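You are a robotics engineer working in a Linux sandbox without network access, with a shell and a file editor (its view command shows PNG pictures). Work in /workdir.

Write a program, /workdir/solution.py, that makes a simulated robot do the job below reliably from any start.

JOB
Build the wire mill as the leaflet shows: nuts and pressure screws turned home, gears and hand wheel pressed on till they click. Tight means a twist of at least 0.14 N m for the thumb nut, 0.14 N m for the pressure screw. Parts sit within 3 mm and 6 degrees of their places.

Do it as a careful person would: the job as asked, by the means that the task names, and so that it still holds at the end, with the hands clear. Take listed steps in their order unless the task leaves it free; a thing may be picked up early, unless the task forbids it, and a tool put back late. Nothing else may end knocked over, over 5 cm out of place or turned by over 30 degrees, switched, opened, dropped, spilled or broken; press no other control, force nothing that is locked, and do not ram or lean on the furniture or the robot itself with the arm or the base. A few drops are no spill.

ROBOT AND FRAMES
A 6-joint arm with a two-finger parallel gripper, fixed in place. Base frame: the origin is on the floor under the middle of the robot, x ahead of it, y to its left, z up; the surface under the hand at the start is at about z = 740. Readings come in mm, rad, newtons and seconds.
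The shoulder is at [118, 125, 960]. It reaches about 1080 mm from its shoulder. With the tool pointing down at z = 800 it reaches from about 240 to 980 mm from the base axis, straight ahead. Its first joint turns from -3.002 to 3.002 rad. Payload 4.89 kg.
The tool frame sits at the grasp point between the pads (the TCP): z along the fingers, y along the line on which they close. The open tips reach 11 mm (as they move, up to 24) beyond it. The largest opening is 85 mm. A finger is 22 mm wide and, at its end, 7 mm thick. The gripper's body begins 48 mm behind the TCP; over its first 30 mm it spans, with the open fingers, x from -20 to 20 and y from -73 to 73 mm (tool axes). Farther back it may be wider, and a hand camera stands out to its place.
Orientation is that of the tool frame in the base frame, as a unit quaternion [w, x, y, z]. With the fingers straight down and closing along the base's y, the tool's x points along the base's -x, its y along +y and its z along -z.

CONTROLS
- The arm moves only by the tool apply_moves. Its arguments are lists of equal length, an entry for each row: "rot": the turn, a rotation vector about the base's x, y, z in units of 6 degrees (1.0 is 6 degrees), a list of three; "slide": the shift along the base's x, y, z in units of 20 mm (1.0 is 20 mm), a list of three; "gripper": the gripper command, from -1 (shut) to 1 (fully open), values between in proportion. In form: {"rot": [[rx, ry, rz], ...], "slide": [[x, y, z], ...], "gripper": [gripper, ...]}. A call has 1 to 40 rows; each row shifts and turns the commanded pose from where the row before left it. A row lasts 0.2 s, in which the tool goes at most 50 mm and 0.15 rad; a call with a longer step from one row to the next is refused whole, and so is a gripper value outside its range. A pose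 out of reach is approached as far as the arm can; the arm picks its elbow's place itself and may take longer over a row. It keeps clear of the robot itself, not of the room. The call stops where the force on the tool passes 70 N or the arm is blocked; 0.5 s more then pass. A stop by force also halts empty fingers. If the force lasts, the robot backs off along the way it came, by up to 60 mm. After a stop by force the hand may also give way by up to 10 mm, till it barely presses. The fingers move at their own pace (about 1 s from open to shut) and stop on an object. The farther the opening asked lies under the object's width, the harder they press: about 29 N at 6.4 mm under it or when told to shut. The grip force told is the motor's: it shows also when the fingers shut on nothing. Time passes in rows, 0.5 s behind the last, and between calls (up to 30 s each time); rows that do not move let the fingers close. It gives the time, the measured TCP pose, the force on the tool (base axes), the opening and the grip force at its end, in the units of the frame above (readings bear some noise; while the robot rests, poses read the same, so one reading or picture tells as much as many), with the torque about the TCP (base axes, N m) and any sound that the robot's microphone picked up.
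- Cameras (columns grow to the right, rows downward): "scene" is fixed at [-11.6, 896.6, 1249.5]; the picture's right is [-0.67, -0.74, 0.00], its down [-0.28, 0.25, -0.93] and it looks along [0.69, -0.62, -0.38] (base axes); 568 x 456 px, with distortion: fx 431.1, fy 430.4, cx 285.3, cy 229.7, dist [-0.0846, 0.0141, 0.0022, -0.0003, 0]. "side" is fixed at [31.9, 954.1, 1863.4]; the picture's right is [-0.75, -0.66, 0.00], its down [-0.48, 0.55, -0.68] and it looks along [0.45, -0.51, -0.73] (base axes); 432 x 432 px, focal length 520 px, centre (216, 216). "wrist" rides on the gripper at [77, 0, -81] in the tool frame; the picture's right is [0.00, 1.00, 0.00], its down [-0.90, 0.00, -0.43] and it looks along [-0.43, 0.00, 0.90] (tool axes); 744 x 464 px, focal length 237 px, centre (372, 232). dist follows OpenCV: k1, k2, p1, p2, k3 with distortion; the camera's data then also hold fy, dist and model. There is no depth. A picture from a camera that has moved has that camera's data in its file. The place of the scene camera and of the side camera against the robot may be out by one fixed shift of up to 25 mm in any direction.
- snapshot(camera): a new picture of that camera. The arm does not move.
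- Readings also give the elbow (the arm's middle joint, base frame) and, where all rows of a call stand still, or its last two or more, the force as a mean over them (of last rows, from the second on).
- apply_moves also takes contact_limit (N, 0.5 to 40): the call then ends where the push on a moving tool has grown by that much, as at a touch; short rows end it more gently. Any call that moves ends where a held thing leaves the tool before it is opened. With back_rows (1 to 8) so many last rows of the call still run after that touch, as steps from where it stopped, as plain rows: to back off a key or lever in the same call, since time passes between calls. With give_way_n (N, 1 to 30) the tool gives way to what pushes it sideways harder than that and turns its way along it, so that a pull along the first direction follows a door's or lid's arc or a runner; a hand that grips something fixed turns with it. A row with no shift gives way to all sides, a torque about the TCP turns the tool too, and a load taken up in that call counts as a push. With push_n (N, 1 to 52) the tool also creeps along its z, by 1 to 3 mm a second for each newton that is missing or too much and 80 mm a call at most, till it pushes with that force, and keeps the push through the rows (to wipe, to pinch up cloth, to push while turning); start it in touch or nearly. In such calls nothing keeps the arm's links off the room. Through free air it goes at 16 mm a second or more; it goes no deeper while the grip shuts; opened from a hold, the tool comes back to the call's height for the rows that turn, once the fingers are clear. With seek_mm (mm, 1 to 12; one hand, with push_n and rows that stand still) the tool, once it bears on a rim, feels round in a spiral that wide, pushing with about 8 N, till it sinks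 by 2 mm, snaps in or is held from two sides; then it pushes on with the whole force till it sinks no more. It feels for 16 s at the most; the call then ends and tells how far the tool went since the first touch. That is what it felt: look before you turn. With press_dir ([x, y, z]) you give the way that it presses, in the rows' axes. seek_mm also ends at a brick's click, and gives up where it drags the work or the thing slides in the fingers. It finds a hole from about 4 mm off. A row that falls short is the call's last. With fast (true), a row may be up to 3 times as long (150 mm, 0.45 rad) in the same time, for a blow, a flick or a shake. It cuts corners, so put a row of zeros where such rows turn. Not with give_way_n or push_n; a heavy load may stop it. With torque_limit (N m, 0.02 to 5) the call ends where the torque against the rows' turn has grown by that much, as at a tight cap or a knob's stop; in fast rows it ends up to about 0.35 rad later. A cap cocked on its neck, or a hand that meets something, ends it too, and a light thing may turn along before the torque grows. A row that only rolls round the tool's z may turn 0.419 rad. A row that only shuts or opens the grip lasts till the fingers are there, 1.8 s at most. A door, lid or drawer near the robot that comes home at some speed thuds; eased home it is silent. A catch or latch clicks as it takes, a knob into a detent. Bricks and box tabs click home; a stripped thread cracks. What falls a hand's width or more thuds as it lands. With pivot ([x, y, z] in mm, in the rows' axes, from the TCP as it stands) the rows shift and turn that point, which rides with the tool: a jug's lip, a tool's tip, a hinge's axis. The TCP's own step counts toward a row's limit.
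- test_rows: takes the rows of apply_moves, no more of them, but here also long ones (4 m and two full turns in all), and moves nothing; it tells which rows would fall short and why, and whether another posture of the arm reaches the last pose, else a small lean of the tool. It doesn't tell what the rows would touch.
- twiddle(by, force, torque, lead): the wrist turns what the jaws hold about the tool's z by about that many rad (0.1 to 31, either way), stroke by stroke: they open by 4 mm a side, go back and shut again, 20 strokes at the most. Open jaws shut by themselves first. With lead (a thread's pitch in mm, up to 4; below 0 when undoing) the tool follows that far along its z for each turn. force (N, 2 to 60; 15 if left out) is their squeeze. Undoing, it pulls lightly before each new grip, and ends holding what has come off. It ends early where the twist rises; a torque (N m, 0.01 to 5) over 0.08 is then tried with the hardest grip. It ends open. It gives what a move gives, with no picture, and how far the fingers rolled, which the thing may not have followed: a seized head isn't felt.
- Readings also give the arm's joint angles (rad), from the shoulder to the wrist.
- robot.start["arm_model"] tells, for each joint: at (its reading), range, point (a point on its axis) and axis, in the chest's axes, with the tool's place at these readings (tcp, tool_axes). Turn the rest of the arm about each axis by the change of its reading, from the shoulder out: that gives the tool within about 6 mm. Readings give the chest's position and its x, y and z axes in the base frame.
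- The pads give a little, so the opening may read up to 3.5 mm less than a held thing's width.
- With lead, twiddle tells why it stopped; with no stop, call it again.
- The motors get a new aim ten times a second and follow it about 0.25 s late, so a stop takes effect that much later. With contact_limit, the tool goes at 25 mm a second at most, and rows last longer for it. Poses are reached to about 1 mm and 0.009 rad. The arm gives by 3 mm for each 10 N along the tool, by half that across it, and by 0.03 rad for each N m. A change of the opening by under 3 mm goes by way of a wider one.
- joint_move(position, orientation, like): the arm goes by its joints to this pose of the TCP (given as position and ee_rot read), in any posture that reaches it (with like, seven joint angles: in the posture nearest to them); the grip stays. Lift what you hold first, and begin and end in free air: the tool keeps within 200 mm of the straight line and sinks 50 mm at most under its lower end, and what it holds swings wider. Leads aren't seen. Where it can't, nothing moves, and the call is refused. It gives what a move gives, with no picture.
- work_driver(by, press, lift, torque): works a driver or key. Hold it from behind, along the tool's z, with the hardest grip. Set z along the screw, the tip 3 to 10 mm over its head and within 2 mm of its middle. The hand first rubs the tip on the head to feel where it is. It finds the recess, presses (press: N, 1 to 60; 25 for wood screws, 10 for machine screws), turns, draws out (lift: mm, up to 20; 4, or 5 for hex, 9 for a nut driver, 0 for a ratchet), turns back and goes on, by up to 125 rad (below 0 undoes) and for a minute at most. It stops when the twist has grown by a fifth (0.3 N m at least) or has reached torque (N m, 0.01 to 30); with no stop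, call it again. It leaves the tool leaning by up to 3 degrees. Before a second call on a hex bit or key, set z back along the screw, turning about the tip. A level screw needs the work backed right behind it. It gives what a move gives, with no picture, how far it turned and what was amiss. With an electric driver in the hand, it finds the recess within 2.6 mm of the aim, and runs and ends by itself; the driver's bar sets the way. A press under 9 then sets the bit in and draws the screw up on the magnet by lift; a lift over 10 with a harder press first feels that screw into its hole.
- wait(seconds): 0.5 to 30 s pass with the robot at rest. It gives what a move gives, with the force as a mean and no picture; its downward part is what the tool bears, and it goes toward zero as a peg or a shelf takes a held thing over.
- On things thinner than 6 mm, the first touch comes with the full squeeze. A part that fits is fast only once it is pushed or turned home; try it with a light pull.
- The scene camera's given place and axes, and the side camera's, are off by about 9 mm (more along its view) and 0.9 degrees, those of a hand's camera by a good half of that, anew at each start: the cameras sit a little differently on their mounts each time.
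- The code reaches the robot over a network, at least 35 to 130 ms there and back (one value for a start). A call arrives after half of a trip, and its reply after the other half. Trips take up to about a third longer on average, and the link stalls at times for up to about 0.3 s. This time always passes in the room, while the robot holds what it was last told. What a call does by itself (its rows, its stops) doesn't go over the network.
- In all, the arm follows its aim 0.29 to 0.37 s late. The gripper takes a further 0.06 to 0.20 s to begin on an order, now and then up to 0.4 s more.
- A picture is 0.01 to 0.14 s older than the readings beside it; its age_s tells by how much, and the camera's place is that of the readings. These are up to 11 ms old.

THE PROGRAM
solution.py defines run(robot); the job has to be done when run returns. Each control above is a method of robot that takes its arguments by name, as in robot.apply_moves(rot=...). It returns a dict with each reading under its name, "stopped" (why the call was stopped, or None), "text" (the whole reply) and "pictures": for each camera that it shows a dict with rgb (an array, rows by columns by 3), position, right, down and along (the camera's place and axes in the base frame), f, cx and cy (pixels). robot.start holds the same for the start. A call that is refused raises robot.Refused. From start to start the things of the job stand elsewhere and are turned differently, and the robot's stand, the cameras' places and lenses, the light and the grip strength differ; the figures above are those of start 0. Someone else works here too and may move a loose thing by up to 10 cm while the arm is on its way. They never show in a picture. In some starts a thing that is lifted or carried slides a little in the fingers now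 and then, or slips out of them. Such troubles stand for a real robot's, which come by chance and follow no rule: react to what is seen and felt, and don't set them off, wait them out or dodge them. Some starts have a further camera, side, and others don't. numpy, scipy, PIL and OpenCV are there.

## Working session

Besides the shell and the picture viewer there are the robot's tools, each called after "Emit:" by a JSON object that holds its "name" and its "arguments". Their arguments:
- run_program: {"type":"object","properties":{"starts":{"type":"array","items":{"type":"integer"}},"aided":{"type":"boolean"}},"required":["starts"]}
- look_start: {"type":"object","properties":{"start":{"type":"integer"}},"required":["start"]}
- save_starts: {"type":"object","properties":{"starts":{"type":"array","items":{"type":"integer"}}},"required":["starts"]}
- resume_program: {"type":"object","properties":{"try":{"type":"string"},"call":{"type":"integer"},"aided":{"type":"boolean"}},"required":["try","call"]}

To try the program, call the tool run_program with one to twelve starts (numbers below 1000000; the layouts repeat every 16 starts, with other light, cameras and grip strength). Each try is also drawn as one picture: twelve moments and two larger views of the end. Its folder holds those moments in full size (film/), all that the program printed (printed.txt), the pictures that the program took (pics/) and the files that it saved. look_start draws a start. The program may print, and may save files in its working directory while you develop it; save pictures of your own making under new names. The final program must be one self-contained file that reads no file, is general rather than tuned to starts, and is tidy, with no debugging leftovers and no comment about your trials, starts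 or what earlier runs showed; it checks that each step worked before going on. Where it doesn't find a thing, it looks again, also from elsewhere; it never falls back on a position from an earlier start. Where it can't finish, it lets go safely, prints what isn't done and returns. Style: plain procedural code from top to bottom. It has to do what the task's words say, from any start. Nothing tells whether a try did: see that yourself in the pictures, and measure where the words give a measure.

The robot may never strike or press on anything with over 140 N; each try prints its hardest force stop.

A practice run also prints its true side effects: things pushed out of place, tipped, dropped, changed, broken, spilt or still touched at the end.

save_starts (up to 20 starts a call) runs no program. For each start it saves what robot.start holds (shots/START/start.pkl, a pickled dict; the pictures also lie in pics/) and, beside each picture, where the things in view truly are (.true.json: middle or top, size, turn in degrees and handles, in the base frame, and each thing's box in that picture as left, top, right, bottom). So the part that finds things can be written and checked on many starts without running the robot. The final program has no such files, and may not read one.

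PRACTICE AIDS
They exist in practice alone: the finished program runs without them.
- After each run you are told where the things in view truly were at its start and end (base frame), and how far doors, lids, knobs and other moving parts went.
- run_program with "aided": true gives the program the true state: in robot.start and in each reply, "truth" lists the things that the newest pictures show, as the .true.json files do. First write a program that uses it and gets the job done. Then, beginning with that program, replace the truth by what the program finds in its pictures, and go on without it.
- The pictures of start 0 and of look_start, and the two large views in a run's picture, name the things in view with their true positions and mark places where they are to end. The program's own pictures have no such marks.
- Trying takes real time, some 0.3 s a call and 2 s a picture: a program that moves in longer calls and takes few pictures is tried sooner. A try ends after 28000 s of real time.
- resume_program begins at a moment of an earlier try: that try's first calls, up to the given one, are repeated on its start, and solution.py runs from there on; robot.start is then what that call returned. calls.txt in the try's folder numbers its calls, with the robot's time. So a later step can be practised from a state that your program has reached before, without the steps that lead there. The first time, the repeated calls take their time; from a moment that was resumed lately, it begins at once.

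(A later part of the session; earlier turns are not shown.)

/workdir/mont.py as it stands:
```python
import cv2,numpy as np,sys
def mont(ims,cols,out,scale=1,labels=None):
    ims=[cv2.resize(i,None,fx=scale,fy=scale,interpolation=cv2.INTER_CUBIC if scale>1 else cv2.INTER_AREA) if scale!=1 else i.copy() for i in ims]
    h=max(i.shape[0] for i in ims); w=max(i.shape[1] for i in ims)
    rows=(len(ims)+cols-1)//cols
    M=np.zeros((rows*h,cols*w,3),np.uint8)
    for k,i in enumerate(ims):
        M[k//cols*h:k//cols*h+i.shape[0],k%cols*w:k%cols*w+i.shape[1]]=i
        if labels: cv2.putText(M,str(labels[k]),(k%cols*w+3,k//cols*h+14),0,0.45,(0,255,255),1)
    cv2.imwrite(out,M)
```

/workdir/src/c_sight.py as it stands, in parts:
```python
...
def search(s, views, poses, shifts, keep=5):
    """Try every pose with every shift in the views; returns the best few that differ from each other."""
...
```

```bash
cd /workdir && cat src/i_look* src/j_work*
```

```text
# ---------------------------------------------------------------- getting about and looking

EYE = np.array([77.0, 0, -81])  # the wrist camera's place on the tool


def check_grip(stopped):
    if S.held and (S.gap < S.grasp.pinch.width - 6 or "left" in (stopped or "")):
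        raise Trouble(f"the {S.held.name} slipped out of the fingers")


def go(*goals, **options):
    """Move through free air."""
    stopped = move(*goals, **options)
    check_grip(stopped)
    if stopped or apart(S.tool, goals[-1])[0] > 12:
        raise Trouble(f"the arm did not get through: {stopped or 'out of reach'}")


def aim(T, within=0.7):
    """Correct what is left of the way to a pose."""
    for _ in range(3):
        off, degrees = apart(S.tool, T)
        if off > within or degrees > within + 0.2:
            go(T)


def safe_heights(poses):
    """How high the TCP has to be for hand, arm and load to pass over everything at each of the poses."""
    heights, points = np.maximum(relief(13), 42), hand_points(85, 0 if S.held else 40)
    if S.held:
        points = np.vstack([points, apply(S.hold, S.held.shape.skin)])
    return poses[:, 2, 3] + 12 - np.minimum(headroom(heights, poses, points), arm_room(heights, poses))


def travel(goal, gap=None):
    """Go to a pose, no higher than it takes to pass over everything."""
    S.asked = gap or S.asked
    path = np.array([S.tool] + between(S.tool, goal, 13, 2.5))
    steps = abs(np.subtract.outer(range(len(path)), range(len(path))))
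    z = np.maximum(path[:, 2, 3], (safe_heights(path) - 9 * np.maximum(0, steps - 2)).max(1))
    path[:, 2, 3] = np.minimum(np.maximum.accumulate(z), np.maximum.accumulate(z[::-1])[::-1])
    rise, sink = int(path[0, 2, 3] > S.tool[2, 3] + 2), int(path[-1, 2, 3] > goal[2, 3] + 2)
    go(*[path[0]] * 2 * rise, *path[3:-1:3], *[path[-1]] * 2 * sink, goal, step=48, degrees=8)


def look(target, distance, yaw, lean, off=0.0):
    """A view of a target from the given side, or from as near to that as the arm gets."""
    for more in range(0, 50, 5):
        R = hand(yaw * (1 - more / 60), lean + more)
        T = pose(target - distance * R @ turn(Y, -off) @ Z - R @ EYE, R)
        T[2, 3] = max(T[2, 3], safe_heights(T[None])[0])
        if reachable(T):
            break
    travel(T, 85)
    return snapshot()


def bluest(view):
    """Where on the bench a view shows something blue and as tall as the mill's frame."""
    r, _, b = np.log(cv2.resize(view.rgb, None, fx=0.5, fy=0.5, interpolation=cv2.INTER_AREA) + 8.0).transpose(2, 0, 1)
    blue, spots = ramp(b - r, 0.2, 0.8), grid(1000, 10)
    spots = spots[(spots[:, 0] > 400) & (np.hypot(*spots.T[:2]) > 600)]
    index, inside = pixels_of(view, spots[:, None] + np.vstack([grid(40, 20, [5]), grid(20, 20, (40, 70, 100))]))
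    return spots[(blue.take(index) * inside).sum(1).argmax()]


def find_mill():
    """Find the mill's frame, roughly at first, and take the measure of it and of the camera. Returns the views."""
    guess = bluest(view_of(S.robot.start["pictures"]["scene"]))
    for x, y in [guess[:2], *product((650, 800), (0, 300, -300, 600))]:
        options = [pose((x - back, y, 300), hand(0, 10)) for back in range(70, 400, 30)]
        go(shifted(S.tool, (300 - S.tool[2, 3]) * Z), next((T for T in options if reachable(T)), options[0]))
        view = snapshot()
        p = bluest(view)
        guesses = search(FRAME, [view], [pose(p, turn(Z, a)) for a in range(-90, 90, 4)], grid(36, 3), 3)
        fitted = [fit(FRAME, T, [view], (8, 6, 4, 3, 2, 1.5), (15, 15, 10, 1.5, 1.5, 6)) for T in guesses]
        share, T = max(((found / (due + 100), T) for T in fitted for due, found in [agreement(FRAME, T, [view])]),
                       key=lambda result: result[0])
        note('mill', guess, p, share, T)
        if share > 0.35:
            break
    else:
        raise Trouble("the mill's frame is not to be seen")
    S.mill = S.mill @ twin(FRAME, pose(T[:3, 3] * (1, 1, 0), swing(T[:3, 2], Z) @ T[:3, :3]), np.eye(4))
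    take(S.reply)
    add_thing("frame", FRAME, np.eye(4), True)
    S.leaflet = add_thing("leaflet", finish(leaflet_shape()), pose((125, 0, TABLE)), True)
    views = [look(70 * Z, *side) for side in ((260, 0, 10, 5), (200, 0, 40), (200, -80, 30, 3), (200, 80, 30, 3),
                                              (230, 150, 0, 15))]
    S.leaflet.pose, S.things = None, S.things[:1]
    align(views)
    calibrate(views, (4, 3, 2, 1.5))
    take(S.reply)
    return views


def sweep():
    """Views of the whole bench from above."""
    views = []
    for x, y in [(-130, y) for y in (-380, -190, 0, 190, 380)] + [(40, y) for y in (380, 190, 0, -190, -380)]:
        options = [pose((x - 3 * lean, y, 195), hand(0, lean)) for lean in range(0, 45, 5)]
        T = next((T for T in options if reachable(T)), None)
        if T is not None:
            T[2, 3] = max(T[2, 3], safe_heights(T[None])[0])
            travel(T, 85)
            views.append(snapshot())
    return views


def survey(views):
    """Find the leaflet and all the parts."""
    views += sweep()
    calibrate(views, (3, 2, 1.5, 1.5))
    take(S.reply)
    for x, y, *size in HOLDERS:
        add_thing("holder", finish(holder_shape(*size)), pose((x, y, 0)), True)
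    for view in views[5:]:
        study(view)
    S.leaflet.pose = find_leaflet(views[5:])
    S.things.append(S.leaflet)
    for s in STEPS:
        add_thing(s.name, KINDS[s.name], pose(CRADLED[s.name], LEVEL) if s.name in CRADLED else None)
    update(views)


def is_there(thing, views):
    """Whether the views bear out a part's pose, or None if they show too little of it."""
    s, chosen = thing.shape, best_views(views, thing.pose[:3, 3], 3, thing)
    if agreement(s, thing.pose, chosen, thing)[0] < 130:
        return None
    T = fit(s, thing.pose, chosen, (2, 1.5), (1, 1, 0.5, 1, 1, 2), but=thing)
    share = shares(s, [T], chosen, thing)[0] + 0.1 * filled(s, T, chosen)
    note('there', thing.name, len(chosen), share, filled(s, T, chosen), mismatch(s, T, thing.pose), agreement(s, thing.pose, chosen, thing)[0])
    return bool(share > 1.1 * s.enough and mismatch(s, T, thing.pose) < 3)


def update(views, centre=np.zeros(3), reach=700):
    """Forget the parts that are no longer where they were, and find the missing ones."""
    for view in views:
        study(view)
    for thing in loose():
        if apart(thing.pose, pose(centre))[0] < reach - 60 and is_there(thing, views) is False:
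            thing.pose = None
    find_parts(views, centre, reach)


def look_around(p):
    """Look at a place from three sides and take stock of the parts round it."""
    p = np.array([p[0], p[1], 10])
    yaws = (-65, 0, 65) if unwound_yaw(S.tool) < 0 else (65, 0, -65)
    views = [look(p, 215, yaw, 15) for yaw in yaws]
    update(views, p, 230)
    return views


def hunt(name):
    """The loose parts of a name. If none is known, look for them, ever more widely."""
    def known():
        return [thing for thing in loose() if thing.name == name]

    if not known():
        update(sweep())
    for p in product((-120, 70), (-300, -100, 100, 300)):
        if not known():
            find_parts(look_around(p), np.array([*p, 0]), 200, anyhow=True)
    if not known():
        raise Trouble(f"no {name} is to be seen")
    return known()


def confirm(thing):
    """Look whether a part and its neighbours still lie where they did. If not, find them anew."""
    s, view, was = thing.shape, snapshot(), thing.pose
    study(view)
    turned = [pose(was[:3, 3], turn(Z, a) @ was[:3, :3]) for a in range(-30, 31, 10)]
    fitted = [fit(s, T, [view], (4, 3, 2, 1.5), (1.5, 1.5, 1e-3, 1e-3, 1e-3, 4), but=thing)
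              for T in (was, *search(s, [view], turned, grid(15, 1.5), 1), *[was @ F for F in s.flips])]
    own, *rivals = shares(s, fitted, [view], thing)
    again = S.doubted is not None and mismatch(s, S.doubted, was) < 2.5
    note('confirm', thing.name, own, np.array(rivals), filled(s, fitted[0], [view]), mismatch(s, fitted[0], was), again, fitted[0])
    if own < max((0.6 if again else 1.25) * s.enough, max(rivals) - (0.2 if again else 0.04)):
        S.doubted, thing.pose = was, None
        look_around(was[:3, 3])
        return False
    thing.pose = fitted[0]
    gone = [t for t in loose() if t is not thing and apart(t.pose, was)[0] < 170 and is_there(t, [view]) is False]
    S.doubted = was if gone and not again else None
    if S.doubted is not None:
        look_around((gone[0].pose[:3, 3] + was[:3, 3]) / 2)
    return S.doubted is None


def look_in_hand():
    """Measure how the held part sits between the fingers."""
    s, view, T = S.held.shape, snapshot(), S.tool @ S.hold
    closing = S.tool[:3, 1]
    along = T[:3, 2] if abs(T[:3, 2] @ closing) < 0.7 else T[:3, 1]
    axes = np.c_[np.cross(closing, along), closing, along]
    spin, pads = S.grasp.pinch.spin, S.tool @ pose(15 * Z)
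    still = fit(s, T, [view], (3, 2, 1.5), (0.6, 0.1, 0.6, 0.3, 1.5, spin / 2), axes)
    turned = [pads @ pose(R=turn(Y, a)) @ inv(pads) @ T @ pose(R=turn(Z, b)) for a in range(-24, 25, 4)
              for b in ([0] if s.round or spin < 2 else range(-18, 19, 6))]
    shifts = grid(11, 1)[:, [0, 2, 1]] @ S.tool[:3, :3].T
    slid = [fit(s, U, [view], (4, 3, 2, 1.5), (3, 0.1, 3, 0.3, 6, spin), axes) for U in search(s, [view], turned, shifts, 3)]
    best = (still, *slid)[np.argmax(shares(s, [still, *slid], [view]) + np.r_[0.06, np.zeros(len(slid))])]
    note('inhand', S.held.name, shares(s, [still, *slid], [view]), [np.r_[(inv(S.tool) @ U)[:3, 3] - S.hold[:3, 3], np.degrees(rotvec(U[:3, :3] @ T[:3, :3].T) @ S.tool[:3, :3])] for U in (still, *slid)], best)
    S.hold = inv(S.tool) @ best


# ---------------------------------------------------------------- handling the parts

def touch(T, limit, step=5):
    """Move towards a pose until the push grows by a limit. Returns whether it did."""
    stopped = move(T, step=step, contact_limit=limit)
    check_grip(stopped)
    return bool(stopped)


def take_up(thing, grasp):
    """Pick a part up. Returns False if things no longer lie as planned."""
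    travel(thing.pose @ grasp.G @ pose(-HOVER * Z), grasp.opening)
    if not confirm(thing):
        return False
    T, width = thing.pose @ grasp.G, grasp.pinch.width
    go(T @ pose(-14 * Z), step=16)
    if touch(T, 5, 3.5):
        if apart(S.tool, T)[0] > 3.5:
            go(T @ pose(-HOVER * Z), step=16)
            p, thing.pose = thing.pose[:3, 3], None
            look_around(p)
            return False
        go(S.tool @ pose(-Z))
    else:
        aim(T)
    closing = S.tool
    grip(0)
    planned, seen = inv(grasp.G), inv(closing) @ thing.pose
    S.hold = shifted(planned, (seen - planned)[:3, 3] * (1, 0, 1))
    S.held, S.grasp, S.width, S.source, thing.pose = thing, grasp, S.gap, thing.pose, None
    note('gripped', thing.name, width, S.gap, seen[:3, 3] - planned[:3, 3])
    if not width - 4 < S.gap < width + 4:
        let_go(S.tool @ S.hold, 40)
        raise Trouble(f"the fingers missed the {thing.name}")
    go(shifted(S.tool, 24 * Z), step=8)
    return True


def let_go(T, back, opening=None):
    """Open the fingers, take the part to be at T and draw back along them."""
    S.held.pose, S.held = T, None
    grip(opening or S.grasp.opening)
    go(S.tool @ pose(-back * Z), step=14)


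def put_down(seat, drop):
    """Set the held part down as seat says, or let go of it from drop mm above that."""
    s, planned = S.held.shape, seat @ inv(S.hold)
    travel(shifted(planned, (drop + 20) * Z))
    look_in_hand()
    if tilt(seat @ inv(S.hold)) > max(30, tilt(planned) + 3):
        seat = standing(s, (planned @ S.hold)[:3, :3], seat[:2, 3], seat[2, 3] + lowest(s, seat[:3, :3]))
    go(shifted(seat @ inv(S.hold), (drop + 7) * Z), step=12)
    touch(shifted(seat @ inv(S.hold), (drop or -3) * Z), 3, 1.2)
    let_go(tipped(s, seat) if within(seat[:3, 3], BOARD, -15) else seat, 30)


def way_left(step):
    return (step.pose[:3, 3] - (S.tool @ S.hold)[:3, 3]) @ step.way


def insert(step, plan):
    """Bring the held part to its place, feeling for the way in where it bears on a rim."""
    def short_by(mm):
        return shifted(plan.seat @ inv(S.hold), -step.way * mm)

    travel(short_by(step.entry + step.lead))
    for _ in range(3):
        look_in_hand()
        go(short_by(step.entry + step.lead))
        if step.lead > 20:
            touch(short_by(step.entry + 3), 6)
        else:
            go(short_by(step.entry + 3), step=6)
        aim(short_by(step.entry + 3))
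        for _ in range(4):
            met = touch(short_by(max(plan.drop, min(step.entry - 6, way_left(step) - 6))), 4, 2)
            note('entered', met, way_left(step), S.force)
            if way_left(step) < step.entry - 3.5:
                met = touch(shifted(S.tool, step.way * (way_left(step) - plan.drop)), 8)
                note('deep', met, way_left(step), plan.drop, S.force)
                if not met or way_left(step) < plan.drop + 2.5:
                    return
            check_grip(follow([S.tool] * 3, push_n=8, seek_mm=3, press_dir=(S.mill[:3, :3] @ step.way).tolist()))
            note('sought', way_left(step), S.force)
            if way_left(step) < plan.drop + 2.5:
                return
            if way_left(step) > step.entry - 3.5:
                break
        go(shifted(S.tool, -step.way * (step.entry + step.lead - way_left(step))), step=8)
    raise Trouble(f"the {step.name} does not go into its place")


def roll_to(yaw, gap, **options):
    """Set the fingers, then roll the upright tool to a yaw."""
    by = yaw - unwound_yaw(S.tool)
    n = int(abs(by) / 23) + 1
    rows = [pose(S.tool[:3, 3], turn(Z, by * i / n) @ S.tool[:3, :3]) for i in range(n + 1)]
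    return follow(rows, [gap] * len(rows), **options)


def turn_home(thing, step):
    """Run a nut or a screw down its thread with a grip that slides before it strips, then tighten it."""
    nut, width = step.name == "thumb nut", S.width
    place = np.r_[step.pose[:2, 3], (123.5 if nut else 138.5) + tip_reach(width)]
    free = unwound_yaw(S.tool) + np.degrees(joints(S.tool).roll)
    middle, half = (free, 140) if nut else (90 if free > 0 else -90, 60)
    half = min(half, 165 - abs(middle - free))
    start = pose(place, hand(middle + half))
    S.asked = width + 9
    go(shifted(S.tool, (place[2] + 25 - S.tool[2, 3]) * Z), shifted(start, 25 * Z))
    touch(start, 6)
    for stroke in range(12 if nut else 36):
        aim(start, 1.6 if stroke else 0.7)
        stopped = roll_to(middle - half, width - 117 / width, torque_limit=0.1)
        note('stroke', stroke, S.gap, S.reply["grip_force"], S.force, S.reply["ft_torque"], unwound_yaw(S.tool) - middle, stopped)
        roll_to(middle + half, width + 9)
        if stopped:
            aim(start)
            for torque in (0.22, 0.175):
                stopped = take(S.robot.twiddle(by=0.9, torque=torque))
                note('twiddle', torque, unwound_yaw(S.tool) - middle, stopped)
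                S.asked = width + 9
                if "rose" in (stopped or ""):
                    go(shifted(S.tool, 45 * Z), step=14)
                    return
            roll_to(middle + half, width + 9)
    go(shifted(S.tool, 45 * Z), step=14)
    raise Trouble(f"the {step.name} does not get tight")


def press_home(thing, step):
    """Push a gear or the wheel along its shaft with the edges of both fingertips till it clicks."""
    face, gap = (9.6 if step.name == "hand wheel" else 7), 14
    R = turn(X, 12) @ hand(90)
    home = pose(step.pose[:3, 3] - face * Y - R @ (-11, 0, tip_reach(gap)), R)
    start = shifted(home, -(S.short + 6) * Y)
    travel(shifted(start, (0, -8, 40)), gap)
    go(start, step=14)
    aim(start)
    for limit in (7, 10, 14, 14):
        if "snap" not in S.heard:
            met = touch(shifted(home, 3 * Y), limit, 1)
            note('press', limit, met, S.tool[:3, 3] - home[:3, 3], S.force, S.heard)
    go(start, step=6)
    go(shifted(start, (0, -8, 40)), step=14)
    if "snap" not in S.heard:
        raise Trouble(f"the {step.name} does not click")


def is_seated(thing, step):
    s, view = thing.shape, snapshot()
    shifts = np.outer(np.arange(-step.entry, 8.0), step.way)
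    guesses = [thing.pose, *search(s, [view], [thing.pose], shifts, 1)]
    fitted = [fit(s, T, [view], (3, 2, 1.5), (1, 1, 1, 1, 1, 2), but=thing) for T in guesses]
    note('seated', step.name, [(found / (due + 40), due, T[:3, 3] - step.pose[:3, 3]) for T in fitted for due, found in [agreement(s, T, [view], thing)]])
    return True


def in_the_way(thing, step, planner):
    """The loose parts that have to go before a planner finds a grasp for a part."""
    def distance(other):
        return min(apart(other.pose, T)[0] for T in (thing.pose, step.pose))

    near = sorted((t for t in loose() if t is not thing and distance(t) < 200),
                  key=lambda other: distance(other) + 999 * (other.name in CRADLED), reverse=True)
    if not near or not planner(thing, step, near):
        return []
    for other in list(near):
        rest = [t for t in near if t is not other]
        if rest and planner(thing, step, rest):
            near = rest
    return near


def next_move(step):
    """The part to take up next for a step, the plan for it, and whether that brings it to its place."""
    things = hunt(step.name)
    plans = [(plan.cost, i, plan) for i, thing in enumerate(things) for plan in [plan_step(thing, step)] if plan]
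    if plans:
        return things[min(plans)[1]], min(plans)[2], True
    asides = [(thing, plan, False) for thing in things for plan in [plan_aside(thing, step)] if plan]
    for thing, plan, _ in asides if step.name not in CRADLED else []:
        moved = Bag(**vars(thing) | {"pose": tipped(thing.shape, plan.seat)})
        if min(angle(thing.pose[2, :3], seat[2, :3]) for seat, _ in seats_of(thing, step)) > 10:
            return thing, plan, False
        if plan_step(moved, step, [thing]):
            return thing, plan, False
    for planner in [plan_step] if asides else [plan_step, plan_aside]:
        for other in in_the_way(things[0], step, planner):
            plan = plan_aside(other, next(s for s in STEPS if s.name == other.name))
            if plan:
                return other, plan, False
    if not asides:
        raise Trouble(f"there is no way to grasp the {step.name}")
    return asides[0]


def recover():
    """After a mishap, put back what is still held, or look where it has gone."""
    p = S.tool[:3, 3]
    if S.held and S.gap > S.grasp.pinch.width - 4:
        put_down(S.source, 0)
    else:
        S.held = None
        grip(max(S.gap, 30))
        go(S.tool @ pose(-25 * Z), step=14)
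        look_around(p)


def carry_out(step):
    """Do one step of the leaflet, over again where something goes amiss."""
    trouble, mishaps = None, 0
    for _ in range(16):
        try:
            if trouble:
                trouble = recover()
            thing, plan, direct = next_move(step)
            note('plan', thing.name, direct, plan.pinch.width, plan.opening, plan.cost, plan.drop, tilt(thing.pose @ plan.G), tilt(plan.seat @ plan.G), thing.pose)
            if not take_up(thing, plan):
                continue
            if not direct:
                put_down(plan.seat, plan.drop)
                continue
            S.heard = ""
            insert(step, plan)
            if step.fasten == "press" and not plan.drop:
                touch(shifted(S.tool, (way_left(step) + 3) * Y), 7, 1)
                note('pushed', way_left(step), S.heard)
            S.short, thing.built = way_left(step), True
            let_go(plan.seat, 10 if step.fasten == "turn" else 45, min(85, plan.pinch.width + 7))
            break
        except Trouble as error:
            trouble, mishaps = error, mishaps + 1
            note('TROUBLE', str(error))
            if mishaps > 5:
                raise
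    else:
        raise Trouble(f"the {step.name} could not be brought to its place")
    if step.fasten == "press" and "snap" not in S.heard:
        press_home(thing, step)
    if step.fasten == "turn":
        turn_home(thing, step)
        thing.pose = shifted(thing.pose, -(6 if step.name == "thumb nut" else 5.4) * Z)
    is_seated(thing, step)


def run(robot):
    S.robot, S.mill, S.mount = robot, pose(752 * Z), np.eye(4)
    S.things, S.held, S.doubted, S.asked, S.heard = [], None, None, 85, ""
    measure_arm(robot.start)
    take(robot.start)
    done = 0
    try:
        survey(find_mill())
        for step in STEPS:
            note('STEP', done, step.name)
            carry_out(step)
            done += 1
    except Trouble as error:
        print(f"Stopped: {error}. Not done: {', '.join(step.name for step in STEPS[done:])}.")
    move(shifted(S.tool, 60 * Z))
```

```bash
cd /workdir && cat dev.py devlog.py tmp/keep.py ed.py lg.py build.py
```

```text
"""offline harness: exec(open('dev.py').read())"""
import os; os.environ['OPENBLAS_NUM_THREADS']='1'
import sys,glob,json,pickle,time; sys.path.insert(0,'/workdir')
for _f in sorted(glob.glob('/workdir/src/*.py')): exec(compile(open(_f).read(),_f,'exec'))
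import geo; from mont import mont
np.set_printoptions(precision=2,suppress=True,linewidth=170)
NOM=pose((77,0,-81),np.array([[0,1,0],[-.90,0,-.43],[-.43,0,.90]]).T)
def rundir(k): return glob.glob(f'/workdir/runs/01[01]_start{k}')[0]
def start_of(k): return pickle.load(open(f'/workdir/shots/{k}/start.pkl','rb'))
def truth_of(k):
    d=json.load(open(glob.glob(f'/workdir/shots/{k}/**/*scene.true.json',recursive=True)[0])); return d['things'] if isinstance(d,dict) else d
def true_mill(k):
    g=[t for t in truth_of(k) if t['name']=='black steel gear'][0]; R=turn(Z,g['yaw']); return pose(np.array(g['centre'])-R@[-150,-285,15],R)
def rig_of(p): return pose(p['position'],Rotation.from_matrix(np.transpose([p[k] for k in('right','down','along')])).as_matrix())
def mount_of(st):
    w,x,y,z=st['ee_rot']; return inv(pose(st['position'],Rotation.from_quat([x,y,z,w]).as_matrix()))@rig_of(st['pictures']['wrist'])
def load_views(k,which=None):
    st=start_of(k); N=mount_of(st); d=rundir(k); fs=sorted(glob.glob(d+'/pics/*_wrist.png'))[1:]
    L=[l.split() for l in open(d+'/printed.txt') if l.startswith('PIC')]; V=[]
    for i,(f,l) in enumerate(zip(fs,L)):
        if which is not None and i not in which: continue
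        p=geo.load(f); S.tool=inv(S.mill)@rig_of(p)@inv(N); S.gap=85; v=view_of(p); v.tag=l[1]
        if l[2][0]=='[': v.at=np.array(json.loads(l[2]))
        V.append(v)
    return V
def overlay(s,T,view,k=3,pad=8,but=None,size=None):
    rows=seen_edges(s,T,view,but)
    if len(rows)==0: return np.zeros((20,20,3),np.uint8)
    m=measure(view,rows,T,2); lo=np.maximum(m.uv.min(0).astype(int)-pad,0); hi=m.uv.max(0).astype(int)+pad
    im=view.rgb[lo[1]:hi[1],lo[0]:hi[0],::-1]
    if size: k=size/max(im.shape[:2])
    im=cv2.resize(im,None,fx=k,fy=k,interpolation=cv2.INTER_CUBIC)
    for q,e,g in zip(m.uv,m.offset,m.contrast):
        cv2.circle(im,tuple((((q-lo+.5)*k-.5)*16).astype(int)),14,(0,255,0) if abs(e)<.8 and g>4 else (255,0,255),-1,cv2.LINE_AA,4)
    return im[::-1,::-1].copy()
def allrows(s,eye):
    s.edges, s.sides = np.reshape(s.edges, (-1, 7)), np.reshape(s.sides, (-1, 8))
    centre, axis, r = s.sides[:, :3], s.sides[:, 3:6], s.sides[:, 6:7]
    out = eye - centre - axis * np.sum((eye - centre) * axis, axis=1, keepdims=True)
    k = abs(r) / (np.linalg.norm(out, axis=1, keepdims=True) + 1e-9)
    limb = centre + abs(r) * k * unit(out) + r * np.sqrt(abs(1 - k * k)) * np.cross(axis, unit(out))
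    return np.vstack([s.edges, np.hstack([limb, axis, s.sides[:, 7:]])])
def pfit(build,x,data,spans=(5,3,2,2,1.5),free=None,hand=True):
    """data: (mill,mount,T,view)"""
    x=dict(x); free=free or list(x)
    for span in spans:
        s=build(Bag(**x)); pl=planes_of(s.solids); alt=[build(Bag(**{**x,f:x[f]+1e-4})) for f in free]; J=[];o=[];W=[]
        for S.mill,S.mount,T,v in data:
            eye=camera(v)[:3,3]; e=apply(inv(T),eye); rows=allrows(s,e); P=apply(T,rows[:,:3]); uv,d=project(v,P)
            ok=~hidden(pl,rows[:,:3],e)&(d>30)&(uv>4).all(1)&(uv<v.size-5).all(1)
            if hand: ok&=~hidden(screens(v,T[:3,3],400,None),P,eye,.6)
            if ok.sum()<3: continue
            m=measure(v,rows[ok],T,span)
            J.append(np.array([np.sum(((allrows(a,e)-rows)[ok,:3]@T[:3,:3].T)*m.pull,1)/1e-4 for a in alt]).T); o.append(m.offset); W.append(np.minimum(m.pixels,5)*m.straight*m.contrast**2/(m.contrast**2+100))
        J=np.vstack(J);o=np.concatenate(o);W=np.concatenate(W);st=np.zeros(len(free))
        for k in(.6,.4,.3,.2,.2):
            JW=J.T*(W/(1+((o-J@st)/(k*span))**2)); st=np.linalg.solve(JW@J+np.eye(len(free))*.3,JW@o)
        for f,d in zip(free,st): x[f]+=d
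    print(' '.join(f'{f}={x[f]:.2f}' for f in free),'| med',np.median(abs(o[W>.5])).round(2)); return x
TN={'bronze_bearing':'bearing','red_spring_block':'red block','black_pressure_block':'black block','top_plate':'top plate','brass_pinion':'pinion','thumb_nut':'thumb nut','pressure_screw':'pressure screw','hand_wheel':'hand wheel','black_steel_gear':'black gear'}
CAL=pickle.load(open('/workdir/tmp/cal.pkl','rb'))
def desc(T): return f'{T[:3,3].round(1)} z{T[:3,2].round(2)} x{T[:3,0].round(2)}'
def fixtures():
    S.things=[Bag(name='frame',shape=FRAME,pose=np.eye(4),fixed=True,built=True)]+[Bag(built=False,name='holder',shape=finish(holder_shape(*h[2:])),pose=pose((*h[:2],0)),fixed=True) for h in HOLDERS]
CR={'grooved roll':pose((-145,275,19.5),turn(X,90)),'plain roll':pose((-75,275,19.5),turn(X,90)),'black gear':pose((-150,-285,15),turn(X,90)),'white gear':pose((-150,-345,15),turn(X,90)),'hand wheel':pose((-63,-221,36),turn(X,90))}
COUNT={'bearing':2,'red block':2,'black block':2,'thumb nut':2,'pressure screw':2}
FOUND=pickle.load(open('/workdir/tmp/found.pkl','rb')); LF=finish(leaflet_shape())
def world(k,parts=True):
    S.mill,S.mount=CAL[k]; fixtures(); S.leaflet=Bag(name='leaflet',shape=LF,pose=FOUND[k][0][1],fixed=True,built=False); S.things.append(S.leaflet)
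    if parts: S.things+=[Bag(name=n,shape=KINDS[n],pose=levelled(KINDS[n],T),fixed=False,built=False) for n,T in FOUND[k][1:]]
def note(*a): pass
def replay(run,n):
    """restore S from the dev log at picture n of a run and return its view"""
    d=f'/workdir/runs/{run}'; s=pickle.load(open(f'{d}/st/p{n}.pkl','rb')); S.mill,S.mount,S.tool,S.gap,S.hold=s['mill'],s['mount'],s['tool'],s['gap'],s['hold']
    hs=iter(HOLDERS); S.things=[]; S.truth=s['truth']; S.heldname=s['held']
    for nm,T,b in s['things']:
        sh={'frame':FRAME,'leaflet':LF}.get(nm) or (HS[len([t for t in S.things if t.name=='holder'])] if nm=='holder' else KINDS[nm])
        S.things.append(Bag(name=nm,shape=sh,pose=T,built=b,fixed=nm in('frame','leaflet','holder')))
        if nm=='leaflet': S.leaflet=S.things[-1]
    S.grey=s.get('grey',getattr(S,'grey',None))
    return view_of(geo.load(sorted(glob.glob(d+'/pics/*_wrist.png'),key=lambda f:int(f.split('/')[-1].split('_')[0]))[n]))
HS=[finish(holder_shape(*h[2:])) for h in HOLDERS]
def crop(v,p,half=60,k=3):
    u,w=project(v,np.array(p,float))[0].astype(int); im=cv2.getRectSubPix(v.rgb,(2*half,2*half),(float(u),float(w)))
    return cv2.resize(im[::-1,::-1,::-1],None,fx=k,fy=k,interpolation=cv2.INTER_CUBIC)
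S.heard=''; S.held=None; S.doubted=None
def restore(run,step):
    s=pickle.load(open(f'/workdir/runs/{run}/state{step}.pkl','rb')); S.mill,S.mount=s['mill'],s['mount']; S.things=[]; measure_arm(start_of(int(run.split('start')[1])%16))
    for nm,T,b in s['things']:
        sh={'frame':FRAME,'leaflet':LF}.get(nm) or (HS[len([t for t in S.things if t.name=='holder'])] if nm=='holder' else KINDS[nm])
        S.things.append(Bag(name=nm,shape=sh,pose=T,built=b,fixed=nm in('frame','leaflet','holder')))
        if nm=='leaflet': S.leaflet=S.things[-1]
"""dev only: logging wrapper appended to the built solution"""
import time as _t, pickle as _p, traceback as _tb, os as _os
CAP=1500
_log=open('log.txt','w',buffering=1); _D=Bag(n=0,pic=0,t0=_t.time(),time=0,truth=None)
def _f(a):
    if isinstance(a,np.ndarray) and a.shape==(4,4): return f'<{_f(a[:3,3])} z{np.round(a[:3,2],2).tolist()} x{np.round(a[:3,0],2).tolist()}>'.replace(', ',',')
    if isinstance(a,np.ndarray): return str(np.round(a.astype(float),2 if abs(a).max()<1.01 else 1).tolist()).replace(', ',',') if a.size else '[]'
    if isinstance(a,(float,np.floating)): return f'{a:.2f}'
    if isinstance(a,(list,tuple)): return '['+' '.join(map(_f,a))+']'
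    return str(a).replace('\n',' | ')
def note(*a):
    _log.write(f'{_D.time:6.1f} #{_D.n} p{_D.pic} '+' '.join(map(_f,a))+'\n')
    if a[0]=='STEP':
        _log.write(f'   cpu {_t.process_time():.0f} real {_t.time()-_D.t0:.0f}\n')
        _p.dump(dict(mill=S.mill,mount=S.mount,call=_D.n,things=[(t.name,t.pose,t.built) for t in S.things]),open(f'state{a[1]}.pkl','wb'))
    if a[0] in('confirm','inhand','seated') and _D.truth:
        T=a[-1] if a[0]!='seated' else STEPS[0].pose; s=KINDS[a[1]]; c=apply(T,(s.hull.min(0)+s.hull.max(0))/2)
        th=[(apply(inv(S.mill),t['centre']),t) for t in _D.truth if t['name'].split()[-1]==a[1].split()[-1] and (a[1].split()[-1] not in('block','gear','roll') or t['name'].split()[0]==a[1].split()[0])]
        if a[0]=='seated': _log.write('      true '+' '.join(f"{_f(p)} tilt {t['tilt']}" for p,t in th if np.hypot(*p[:2])<110)+'\n')
        elif th: p,t=min(th,key=lambda e:np.linalg.norm(e[0]-c)); _log.write(f"      err {_f(c-p)} tilt {t['tilt']}\n")
class _Robot:
    def __init__(s,r): s.r=r; s.start=r.start; s.Refused=r.Refused; s.calls=open('replies.txt','w',buffering=1)
    def __getattr__(s,name):
        def call(**k):
            if _D.time>CAP: raise SystemError('time cap')
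            r=getattr(s.r,name)(**k); _D.n+=1; _D.time=r.get('time_s',_D.time)
            if 'truth' in r: _D.truth=r['truth']['things'] if isinstance(r['truth'],dict) else r['truth']
            if name=='snapshot':
                _D.pic+=1; _p.dump(dict(mill=S.mill,mount=S.mount,tool=S.tool,gap=S.gap,held=S.held and S.held.name,hold=getattr(S,'hold',None),truth=_D.truth,things=[(t.name,t.pose,t.built) for t in S.things]),open(f'st/p{_D.pic}.pkl','wb'))
            else:
                x=[l for l in r['text'].split('\n') if l.split(':')[0] not in('time_s','position','ee_rot','contact_force','ft_torque','finger_gap','grip_force','joint angles','elbow','chest position','chest axes',"joints allow a turn about the tool's z of")]
                s.calls.write(f"#{_D.n} {_D.time:.1f} {name} {len(k.get('rot',[]))} { {a:(np.round(b,2).tolist()) for a,b in k.items() if a not in('rot','slide','gripper')} or ''} p{_f(apply(inv(S.mill),r['position']))} F{_f(S.mill[:3,:3].T@r['contact_force'])} T{_f(S.mill[:3,:3].T@r['ft_torque'])} gap {r['finger_gap']} {r['grip_force']} {' | '.join(x)[:330]}\n")
            return r
        return call
_run=run
def run(robot):
    _os.makedirs('st',exist_ok=True)
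    try: _run(_Robot(robot))
    except Exception: _log.write(_tb.format_exc()); print(_tb.format_exc()[-300:])
    note('END',f'cpu {_t.process_time():.0f} real {_t.time()-_D.t0:.0f}')

_carry=carry_out
def carry_out(step):
    try: _carry(step)
    except Trouble as e:
        note('FAILED',str(e)); print('F',step.name)
        if S.held or not step.fasten: raise
def sub(f,a,b,n=1):
    f='/workdir/src/'+f+'.py'; t=open(f).read(); assert t.count(a)>=1,(f,a); assert n==0 or t.count(a)==n,(f,a,t.count(a)); open(f,'w').write(t.replace(a,b))
def fn(f,name,new):
    """replace a whole top-level function"""
    import re
    f='/workdir/src/'+f+'.py'; t=open(f).read(); i=t.index(f'def {name}('); m=re.search(r'\n\n\n(?=\S)',t[i:]); j=i+m.start()+1 if m else len(t)
    open(f,'w').write(t[:i]+new.strip('\n')+'\n'+t[j:])
"""python lg.py RUN [pattern]: brief of the logs of a batch"""
import sys,glob,re
pat=sys.argv[2] if len(sys.argv)>2 else r'TROUBLE|FAILED|END|Error|sought|twiddle| plan .* False'
for d in sorted(glob.glob(f'/workdir/runs/{sys.argv[1]}_start*'),key=lambda s:int(s.split('start')[1])):
    print('==',d[14:]); st=''
    for l in open(d+'/log.txt'):
        if ' STEP ' in l: st=l.split()[4]
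        if re.search(pat,l): print(f's{st}',l.strip()[:int(sys.argv[3]) if len(sys.argv)>3 else 110])
"""python build.py [dev]: join src/*.py into solution.py"""
import glob,sys,re
t=''.join(open(f).read() for f in sorted(glob.glob('/workdir/src/*.py')))
if 'dev' in sys.argv: t="import os; os.environ['OPENBLAS_NUM_THREADS']='1'\n"+t+'\ncv2.setNumThreads(1)\n'+open('/workdir/devlog.py').read()+''.join(open(f).read() for f in sys.argv[2:])
else: t=re.sub(r'(?m)^ *note\(.*\n','',t)
open('/workdir/solution.py','w').write(t); compile(t,'s','exec'); print(len(t.split('\n')),'lines')
```

```bash
cd /workdir
python - <<'EOF'
import cv2,glob,numpy as np
from mont import mont
ims=[cv2.imread(glob.glob(f'/workdir/shots/{k}/**/*scene.png',recursive=True)[0]) for k in (0,4,5,15)]
mont(ims,2,'tmp/m.png')
EOF
```

```text
(no output)
```

View /workdir/tmp/m.png

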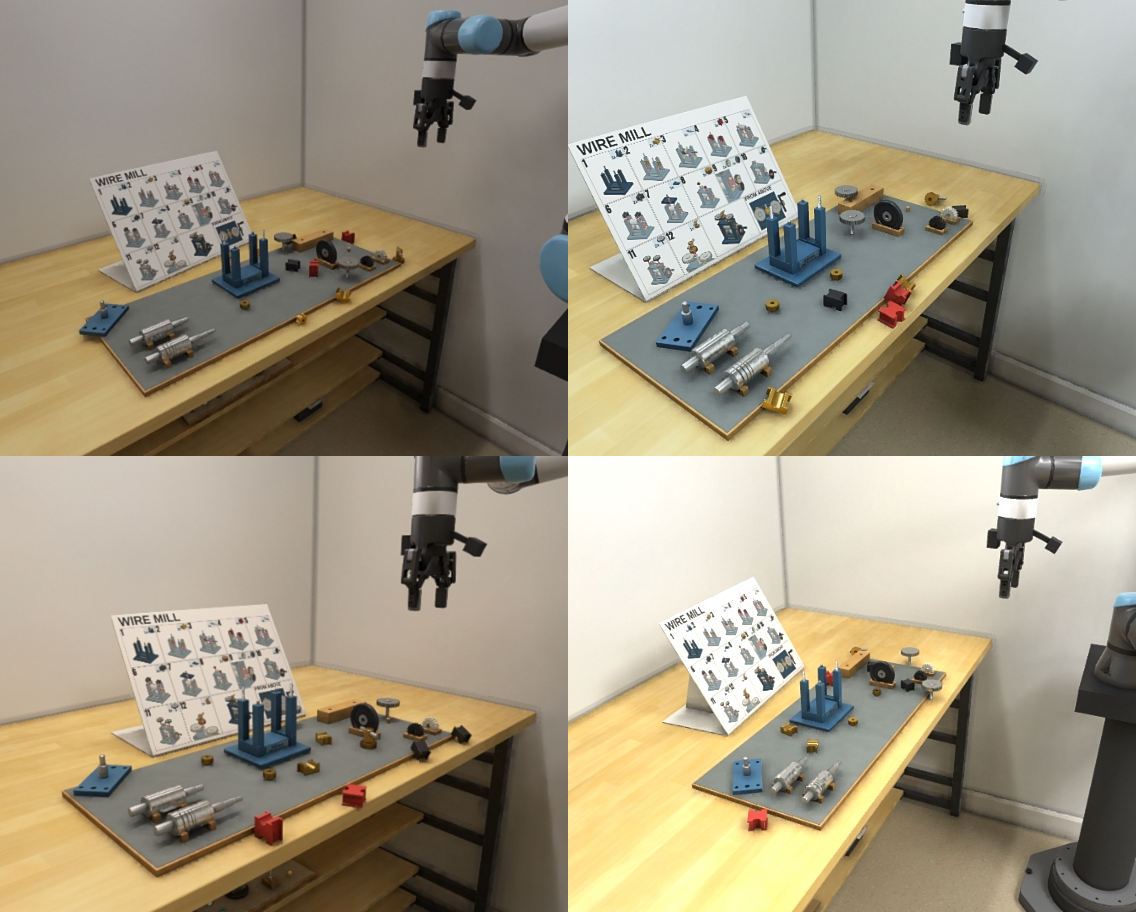

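```bash
cd /workdir && ls runs | tr '\n' ' ' | cut -c1-900; echo; for r in 012 013 014 015; do python lg.py $r 'TROUBLE' 120 2>/dev/null | grep -v '^==' >/dev/null; done
python - <<'EOF'
import glob,re
for d in sorted(glob.glob('/workdir/runs/01[2-5]_start*')):
    try: L=open(d+'/log.txt').read().split('\n')
    except: continue
    R=open(d+'/replies.txt').read().split('\n')
    tg=None
    for l in L:
        if ' gripped ' in l: tg=l.split()
        if 'TROUBLE' in l and 'slipped' in l:
            n=l.split()[1]; r=[x for x in R if x.startswith(n+' ')][0]
            print(d[14:],' '.join(tg[4:6]),'dt',round(float(l.split()[0])-float(tg[0]),1),'calls',int(n[1:])-int(tg[1][1:]),re.search(r' p\S+',r).group(),r[r.index('gap'):][:110])
EOF
```

```text
002_start13 003_start2 004_start2 005_start2 006_start2 007_start2 008_start2 009_start2 010_start0 010_start4 010_start7 010_start9 011_start1 011_start10 011_start11 011_start12 011_start13 011_start14 011_start15 011_start2 011_start3 011_start5 011_start6 011_start8 012_start0 013_start1 013_start7 014_start0 014_start10 014_start2 014_start4 014_start5 014_start9 015_start0 015_start1 015_start11 015_start12 015_start13 015_start15 015_start3 015_start4 015_start6 015_start7 015_start8 015_start9 

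014_start0 thumb nut dt 5.4 calls 2  p[-159.5,-1.4,107.2] gap 0.0 21.1 stopped in row 17: the held thing left the tool; the commanded pose is now the measured one
014_start2 black gear dt 3.8 calls 2  p[-16.2,-132.9,109.5] gap 0.0 30.0 stopped in row 10: the held thing left the tool; the commanded pose is now the measured one
015_start1 top plate dt 3.4 calls 2  p[19.7,289.0,98.6] gap 0.0 30.6 stopped in row 7: the held thing left the tool; the commanded pose is now the measured one
015_start13 black block dt 3.3 calls 2  p[57.6,-98.2,153.7] gap 0.1 18.8 stopped in row 7: the held thing left the tool; the commanded pose is now the measured one
015_start13 black block dt 6.2 calls 4  p[-141.6,-71.9,47.5] gap 24.6 22.4 
015_start15 bearing 22.60 dt 1.4 calls 1  p[-51.5,140.9,52.8] gap 0.1 13.8 
015_start15 bearing 22.60 dt 2.4 calls 2  p[-52.5,140.4,60.3] gap 0.1 33.6 stopped in row 2: the held thing left the tool; the commanded pose is now the measured one
015_start15 red block dt 11.8 calls 3  p[-0.9,-41.2,187.9] gap 0.2 34.1 stopped in row 4: the held thing left the tool; the commanded pose is now the measured one
015_start15 thumb nut dt 4.3 calls 2  p[12.7,32.2,200.3] gap 0.0 30.8 heard: thud | stopped in row 12: the held thing left the tool; the commanded pose is now the meas
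015_start8 black gear dt 3.5 calls 2  p[-50.9,-177.6,107.7] gap 0.0 24.7 stopped in row 8: the held thing left the tool; the commanded pose is now the measured one
015_start8 pressure screw dt 3.8 calls 2  p[-10.2,169.4,63.3] gap 0.0 25.1 stopped in row 7: the held thing left the tool; the commanded pose is now the measured one
```

```bash
cd /workdir && cat runs/015_start8/log.txt | grep -v '^ ' | sed -n '/STEP 11/,$p' | cut -c1-210 | head -60
```

```text
(no output)
```

```bash
cd /workdir && grep -n 'STEP' runs/015_start8/log.txt | head -20 | tr '\n' ';'; grep -v '^ *cpu' runs/015_start8/log.txt | sed -n '/STEP 12/,$p' | cut -c1-200 | head -50; grep -h "gripped" runs/015_start*/log.txt | wc -l
```

```text
19:  43.8 #32 p16 STEP 0 bearing;36: 103.9 #52 p19 STEP 1 bearing;51: 130.1 #70 p22 STEP 2 grooved roll;65: 155.7 #86 p25 STEP 3 red block;80: 182.5 #104 p28 STEP 4 red block;94: 211.1 #122 p31 STEP 5 plain roll;108: 234.7 #138 p34 STEP 6 black block;120: 262.1 #157 p37 STEP 7 black block;132: 288.4 #175 p40 STEP 8 top plate;145: 313.1 #192 p43 STEP 9 thumb nut;166: 434.8 #231 p46 STEP 10 thumb nut;193: 570.3 #282 p51 STEP 11 white gear;208: 601.8 #304 p54 STEP 12 black gear; 601.8 #304 p54 STEP 12 black gear
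 601.8 #304 p54 plan black gear True 32 50 3.44 10.00 37.50 37.50 <[-150.0,-285.0,15.6] z[0.0,-1.0,0.0] x[1.0,0.0,0.0]>
 604.7 #306 p55 confirm black gear 0.33 [0.32] 1.00 0.99 False <[-150.2,-284.3,15.6] z[0.01,-1.0,0.0] x[1.0,0.01,0.0]>
      err [-0.16,0.81,0.04] tilt 90
 604.7 #306 p55 there hand wheel 1 0.60 0.86 1.82 354.07
 610.3 #310 p55 gripped black gear 32 30.90 [-0.34,-0.33,-0.29]
 613.8 #312 p55 TROUBLE the black gear slipped out of the fingers
 623.3 #320 p58 there hand wheel 3 0.61 0.99 1.17 1587.73
 623.3 #320 p58 there pressure screw 3 0.38 0.79 1.08 906.08
 623.3 #320 p58 find black gear 0.25 0.43 <[-148.9,-296.7,17.8] z[0.96,-0.19,-0.19] x[0.22,0.12,0.97]>
 623.3 #320 p58 plan black gear True 32 50 1.64 10.00 11.45 22.50 <[-148.9,-296.7,17.8] z[0.96,-0.19,-0.19] x[0.19,0.98,-0.0]>
 628.1 #322 p59 confirm black gear 0.09 [0.17] 0.20 2.14 False <[-149.2,-294.8,17.8] z[0.97,-0.17,-0.19] x[0.18,0.98,0.0]>
      err [-0.2,-10.7,1.2] tilt 90
 636.1 #328 p62 there hand wheel 3 0.65 0.94 1.42 1389.83
 636.1 #328 p62 there pinion 2 0.64 0.95 0.58 574.34
 636.1 #328 p62 find black gear 0.17 0.45 <[4.5,-162.7,17.6] z[0.87,-0.49,-0.0] x[0.08,0.15,0.99]>
 636.1 #328 p62 find black gear 0.21 0.42 <[-40.6,-228.5,20.6] z[0.6,-0.79,-0.1] x[0.17,-0.0,0.99]>
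 636.1 #328 p62 plan hand wheel False 72 79 6.53 0.00 58.18 53.17 <[-63.4,-221.0,36.0] z[0.0,-1.0,0.0] x[1.0,0.0,0.0]>
 647.3 #330 p63 confirm hand wheel 0.47 [0.27] 0.78 2.54 False <[-64.1,-219.2,36.0] z[0.02,-1.0,0.0] x[1.0,0.02,-0.0]>
      err [-0.8,1.8,-0.6] tilt 90
 647.3 #330 p63 there black gear 1 0.20 0.92 0.79 165.62
 647.3 #330 p63 there pressure screw 1 0.54 1.00 0.85 196.86
 655.9 #336 p66 there hand wheel 3 0.58 0.99 1.51 1532.05
 655.9 #336 p66 there pressure screw 3 0.39 0.81 1.64 964.23
 655.9 #336 p66 plan hand wheel False 72 79 6.48 0.00 58.18 53.17 <[-64.1,-219.2,36.0] z[0.02,-1.0,0.0] x[1.0,0.02,-0.0]>
 667.8 #338 p67 confirm hand wheel 0.52 [0.52] 0.95 2.26 False <[-63.6,-220.4,36.0] z[-0.01,-1.0,0.0] x[1.0,-0.01,-0.0]>
      err [-0.76,0.68,-0.56] tilt 90
 667.8 #338 p67 there pressure screw 1 0.40 0.49 0.83 251.92
 674.0 #342 p67 gripped hand wheel 72 70.80 [0.2,0.1,2.2]
 677.8 #345 p68 inhand hand wheel [0.35,0.45,0.38,0.47] [[-0.9,-0.0,0.3,2.1,0.4,1.2] [-0.1,0.0,3.2,2.5,0.7,2.7] [-6.3,-0.0,9.2,-1.3,18.1,-2.5] [0.2,-0.1,0.5,-2.9,-2.0,-5.6]] <[-109.5,-129.8,54.9] z[0.
      err [-0.24,0.17,0.99] tilt 89
 683.7 #349 p68 plan pressure screw False 50 68 0.91 0.00 0.00 0.00 <[12.0,-152.7,40.2] z[-0.0,0.0,1.0] x[1.0,-0.08,0.0]>
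 699.3 #351 p69 confirm pressure screw 0.24 [0.25] 0.23 0.38 False <[11.9,-152.4,40.2] z[-0.0,0.0,1.0] x[1.0,-0.08,0.0]>
      err [-86.9,213.9,-0.3] tilt 0
 706.6 #357 p72 there black gear 2 0.01 0.09 0.72 343.86
 706.6 #357 p72 there hand wheel 1 0.45 0.83 2.28 883.50
 706.6 #357 p72 find pressure screw 0.21 0.65 <[12.3,-151.9,40.2] z[-0.0,-0.0,1.0] x[1.0,-0.06,0.0]>
 706.6 #357 p72 find black gear 0.24 0.42 <[-108.1,-126.9,8.1] z[0.04,-0.13,0.99] x[1.0,-0.01,-0.04]>
 706.6 #357 p72 plan pressure screw False 50 68 0.92 0.00 0.00 0.00 <[12.3,-151.9,40.2] z[-0.0,-0.0,1.0] x[1.0,-0.06,0.0]>
 721.6 #359 p73 confirm pressure screw 0.27 [0.27] 0.73 0.26 True <[12.4,-151.7,40.2] z[-0.0,-0.0,1.0] x[1.0,-0.06,0.0]>
      err [-86.5,214.6,-0.3] tilt 0
 721.6 #359 p73 there hand wheel 1 0.39 0.83 2.79 845.03
 726.7 #362 p73 gripped pressure screw 50 51.00 [0.29,0.52,0.08]
 731.5 #365 p74 inhand pressure screw [0.32,0.19,0.2,0.18] [[0.81,-0.1,-0.3,-0.07,-0.16,0.15] [-5.8,-0.0,5.7,-0.3,-4.6,-5.0] [-2.1,0.0,1.4,-0.1,-11.7,-0.1] [-3.3,-0.0,8.9,-0.0,16.0,0.1]] <[-89.6,128.6
      err [-188.5,495.0,21.5] tilt 0
 737.6 #369 p74 plan black gear True 32 42 5.32 0.00 45.51 45.00 <[-108.1,-126.9,8.1] z[0.04,-0.13,0.99] x[0.95,0.31,-0.0]>
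 742.2 #371 p75 confirm black gear 0.00 [0.19] 0.55 0.47 False <[-108.6,-126.9,8.1] z[0.04,-0.13,0.99] x[0.95,0.3,0.0]>
      err [40.5,157.2,-8.5] tilt 90
 750.7 #377 p78 there hand wheel 3 0.41 0.91 1.26 1647.59
 750.7 #377 p78 find black gear 0.35 0.57 <[-140.9,-291.9,22.2] z[0.99,-0.08,0.13] x[-0.12,0.17,0.98]>
236
```

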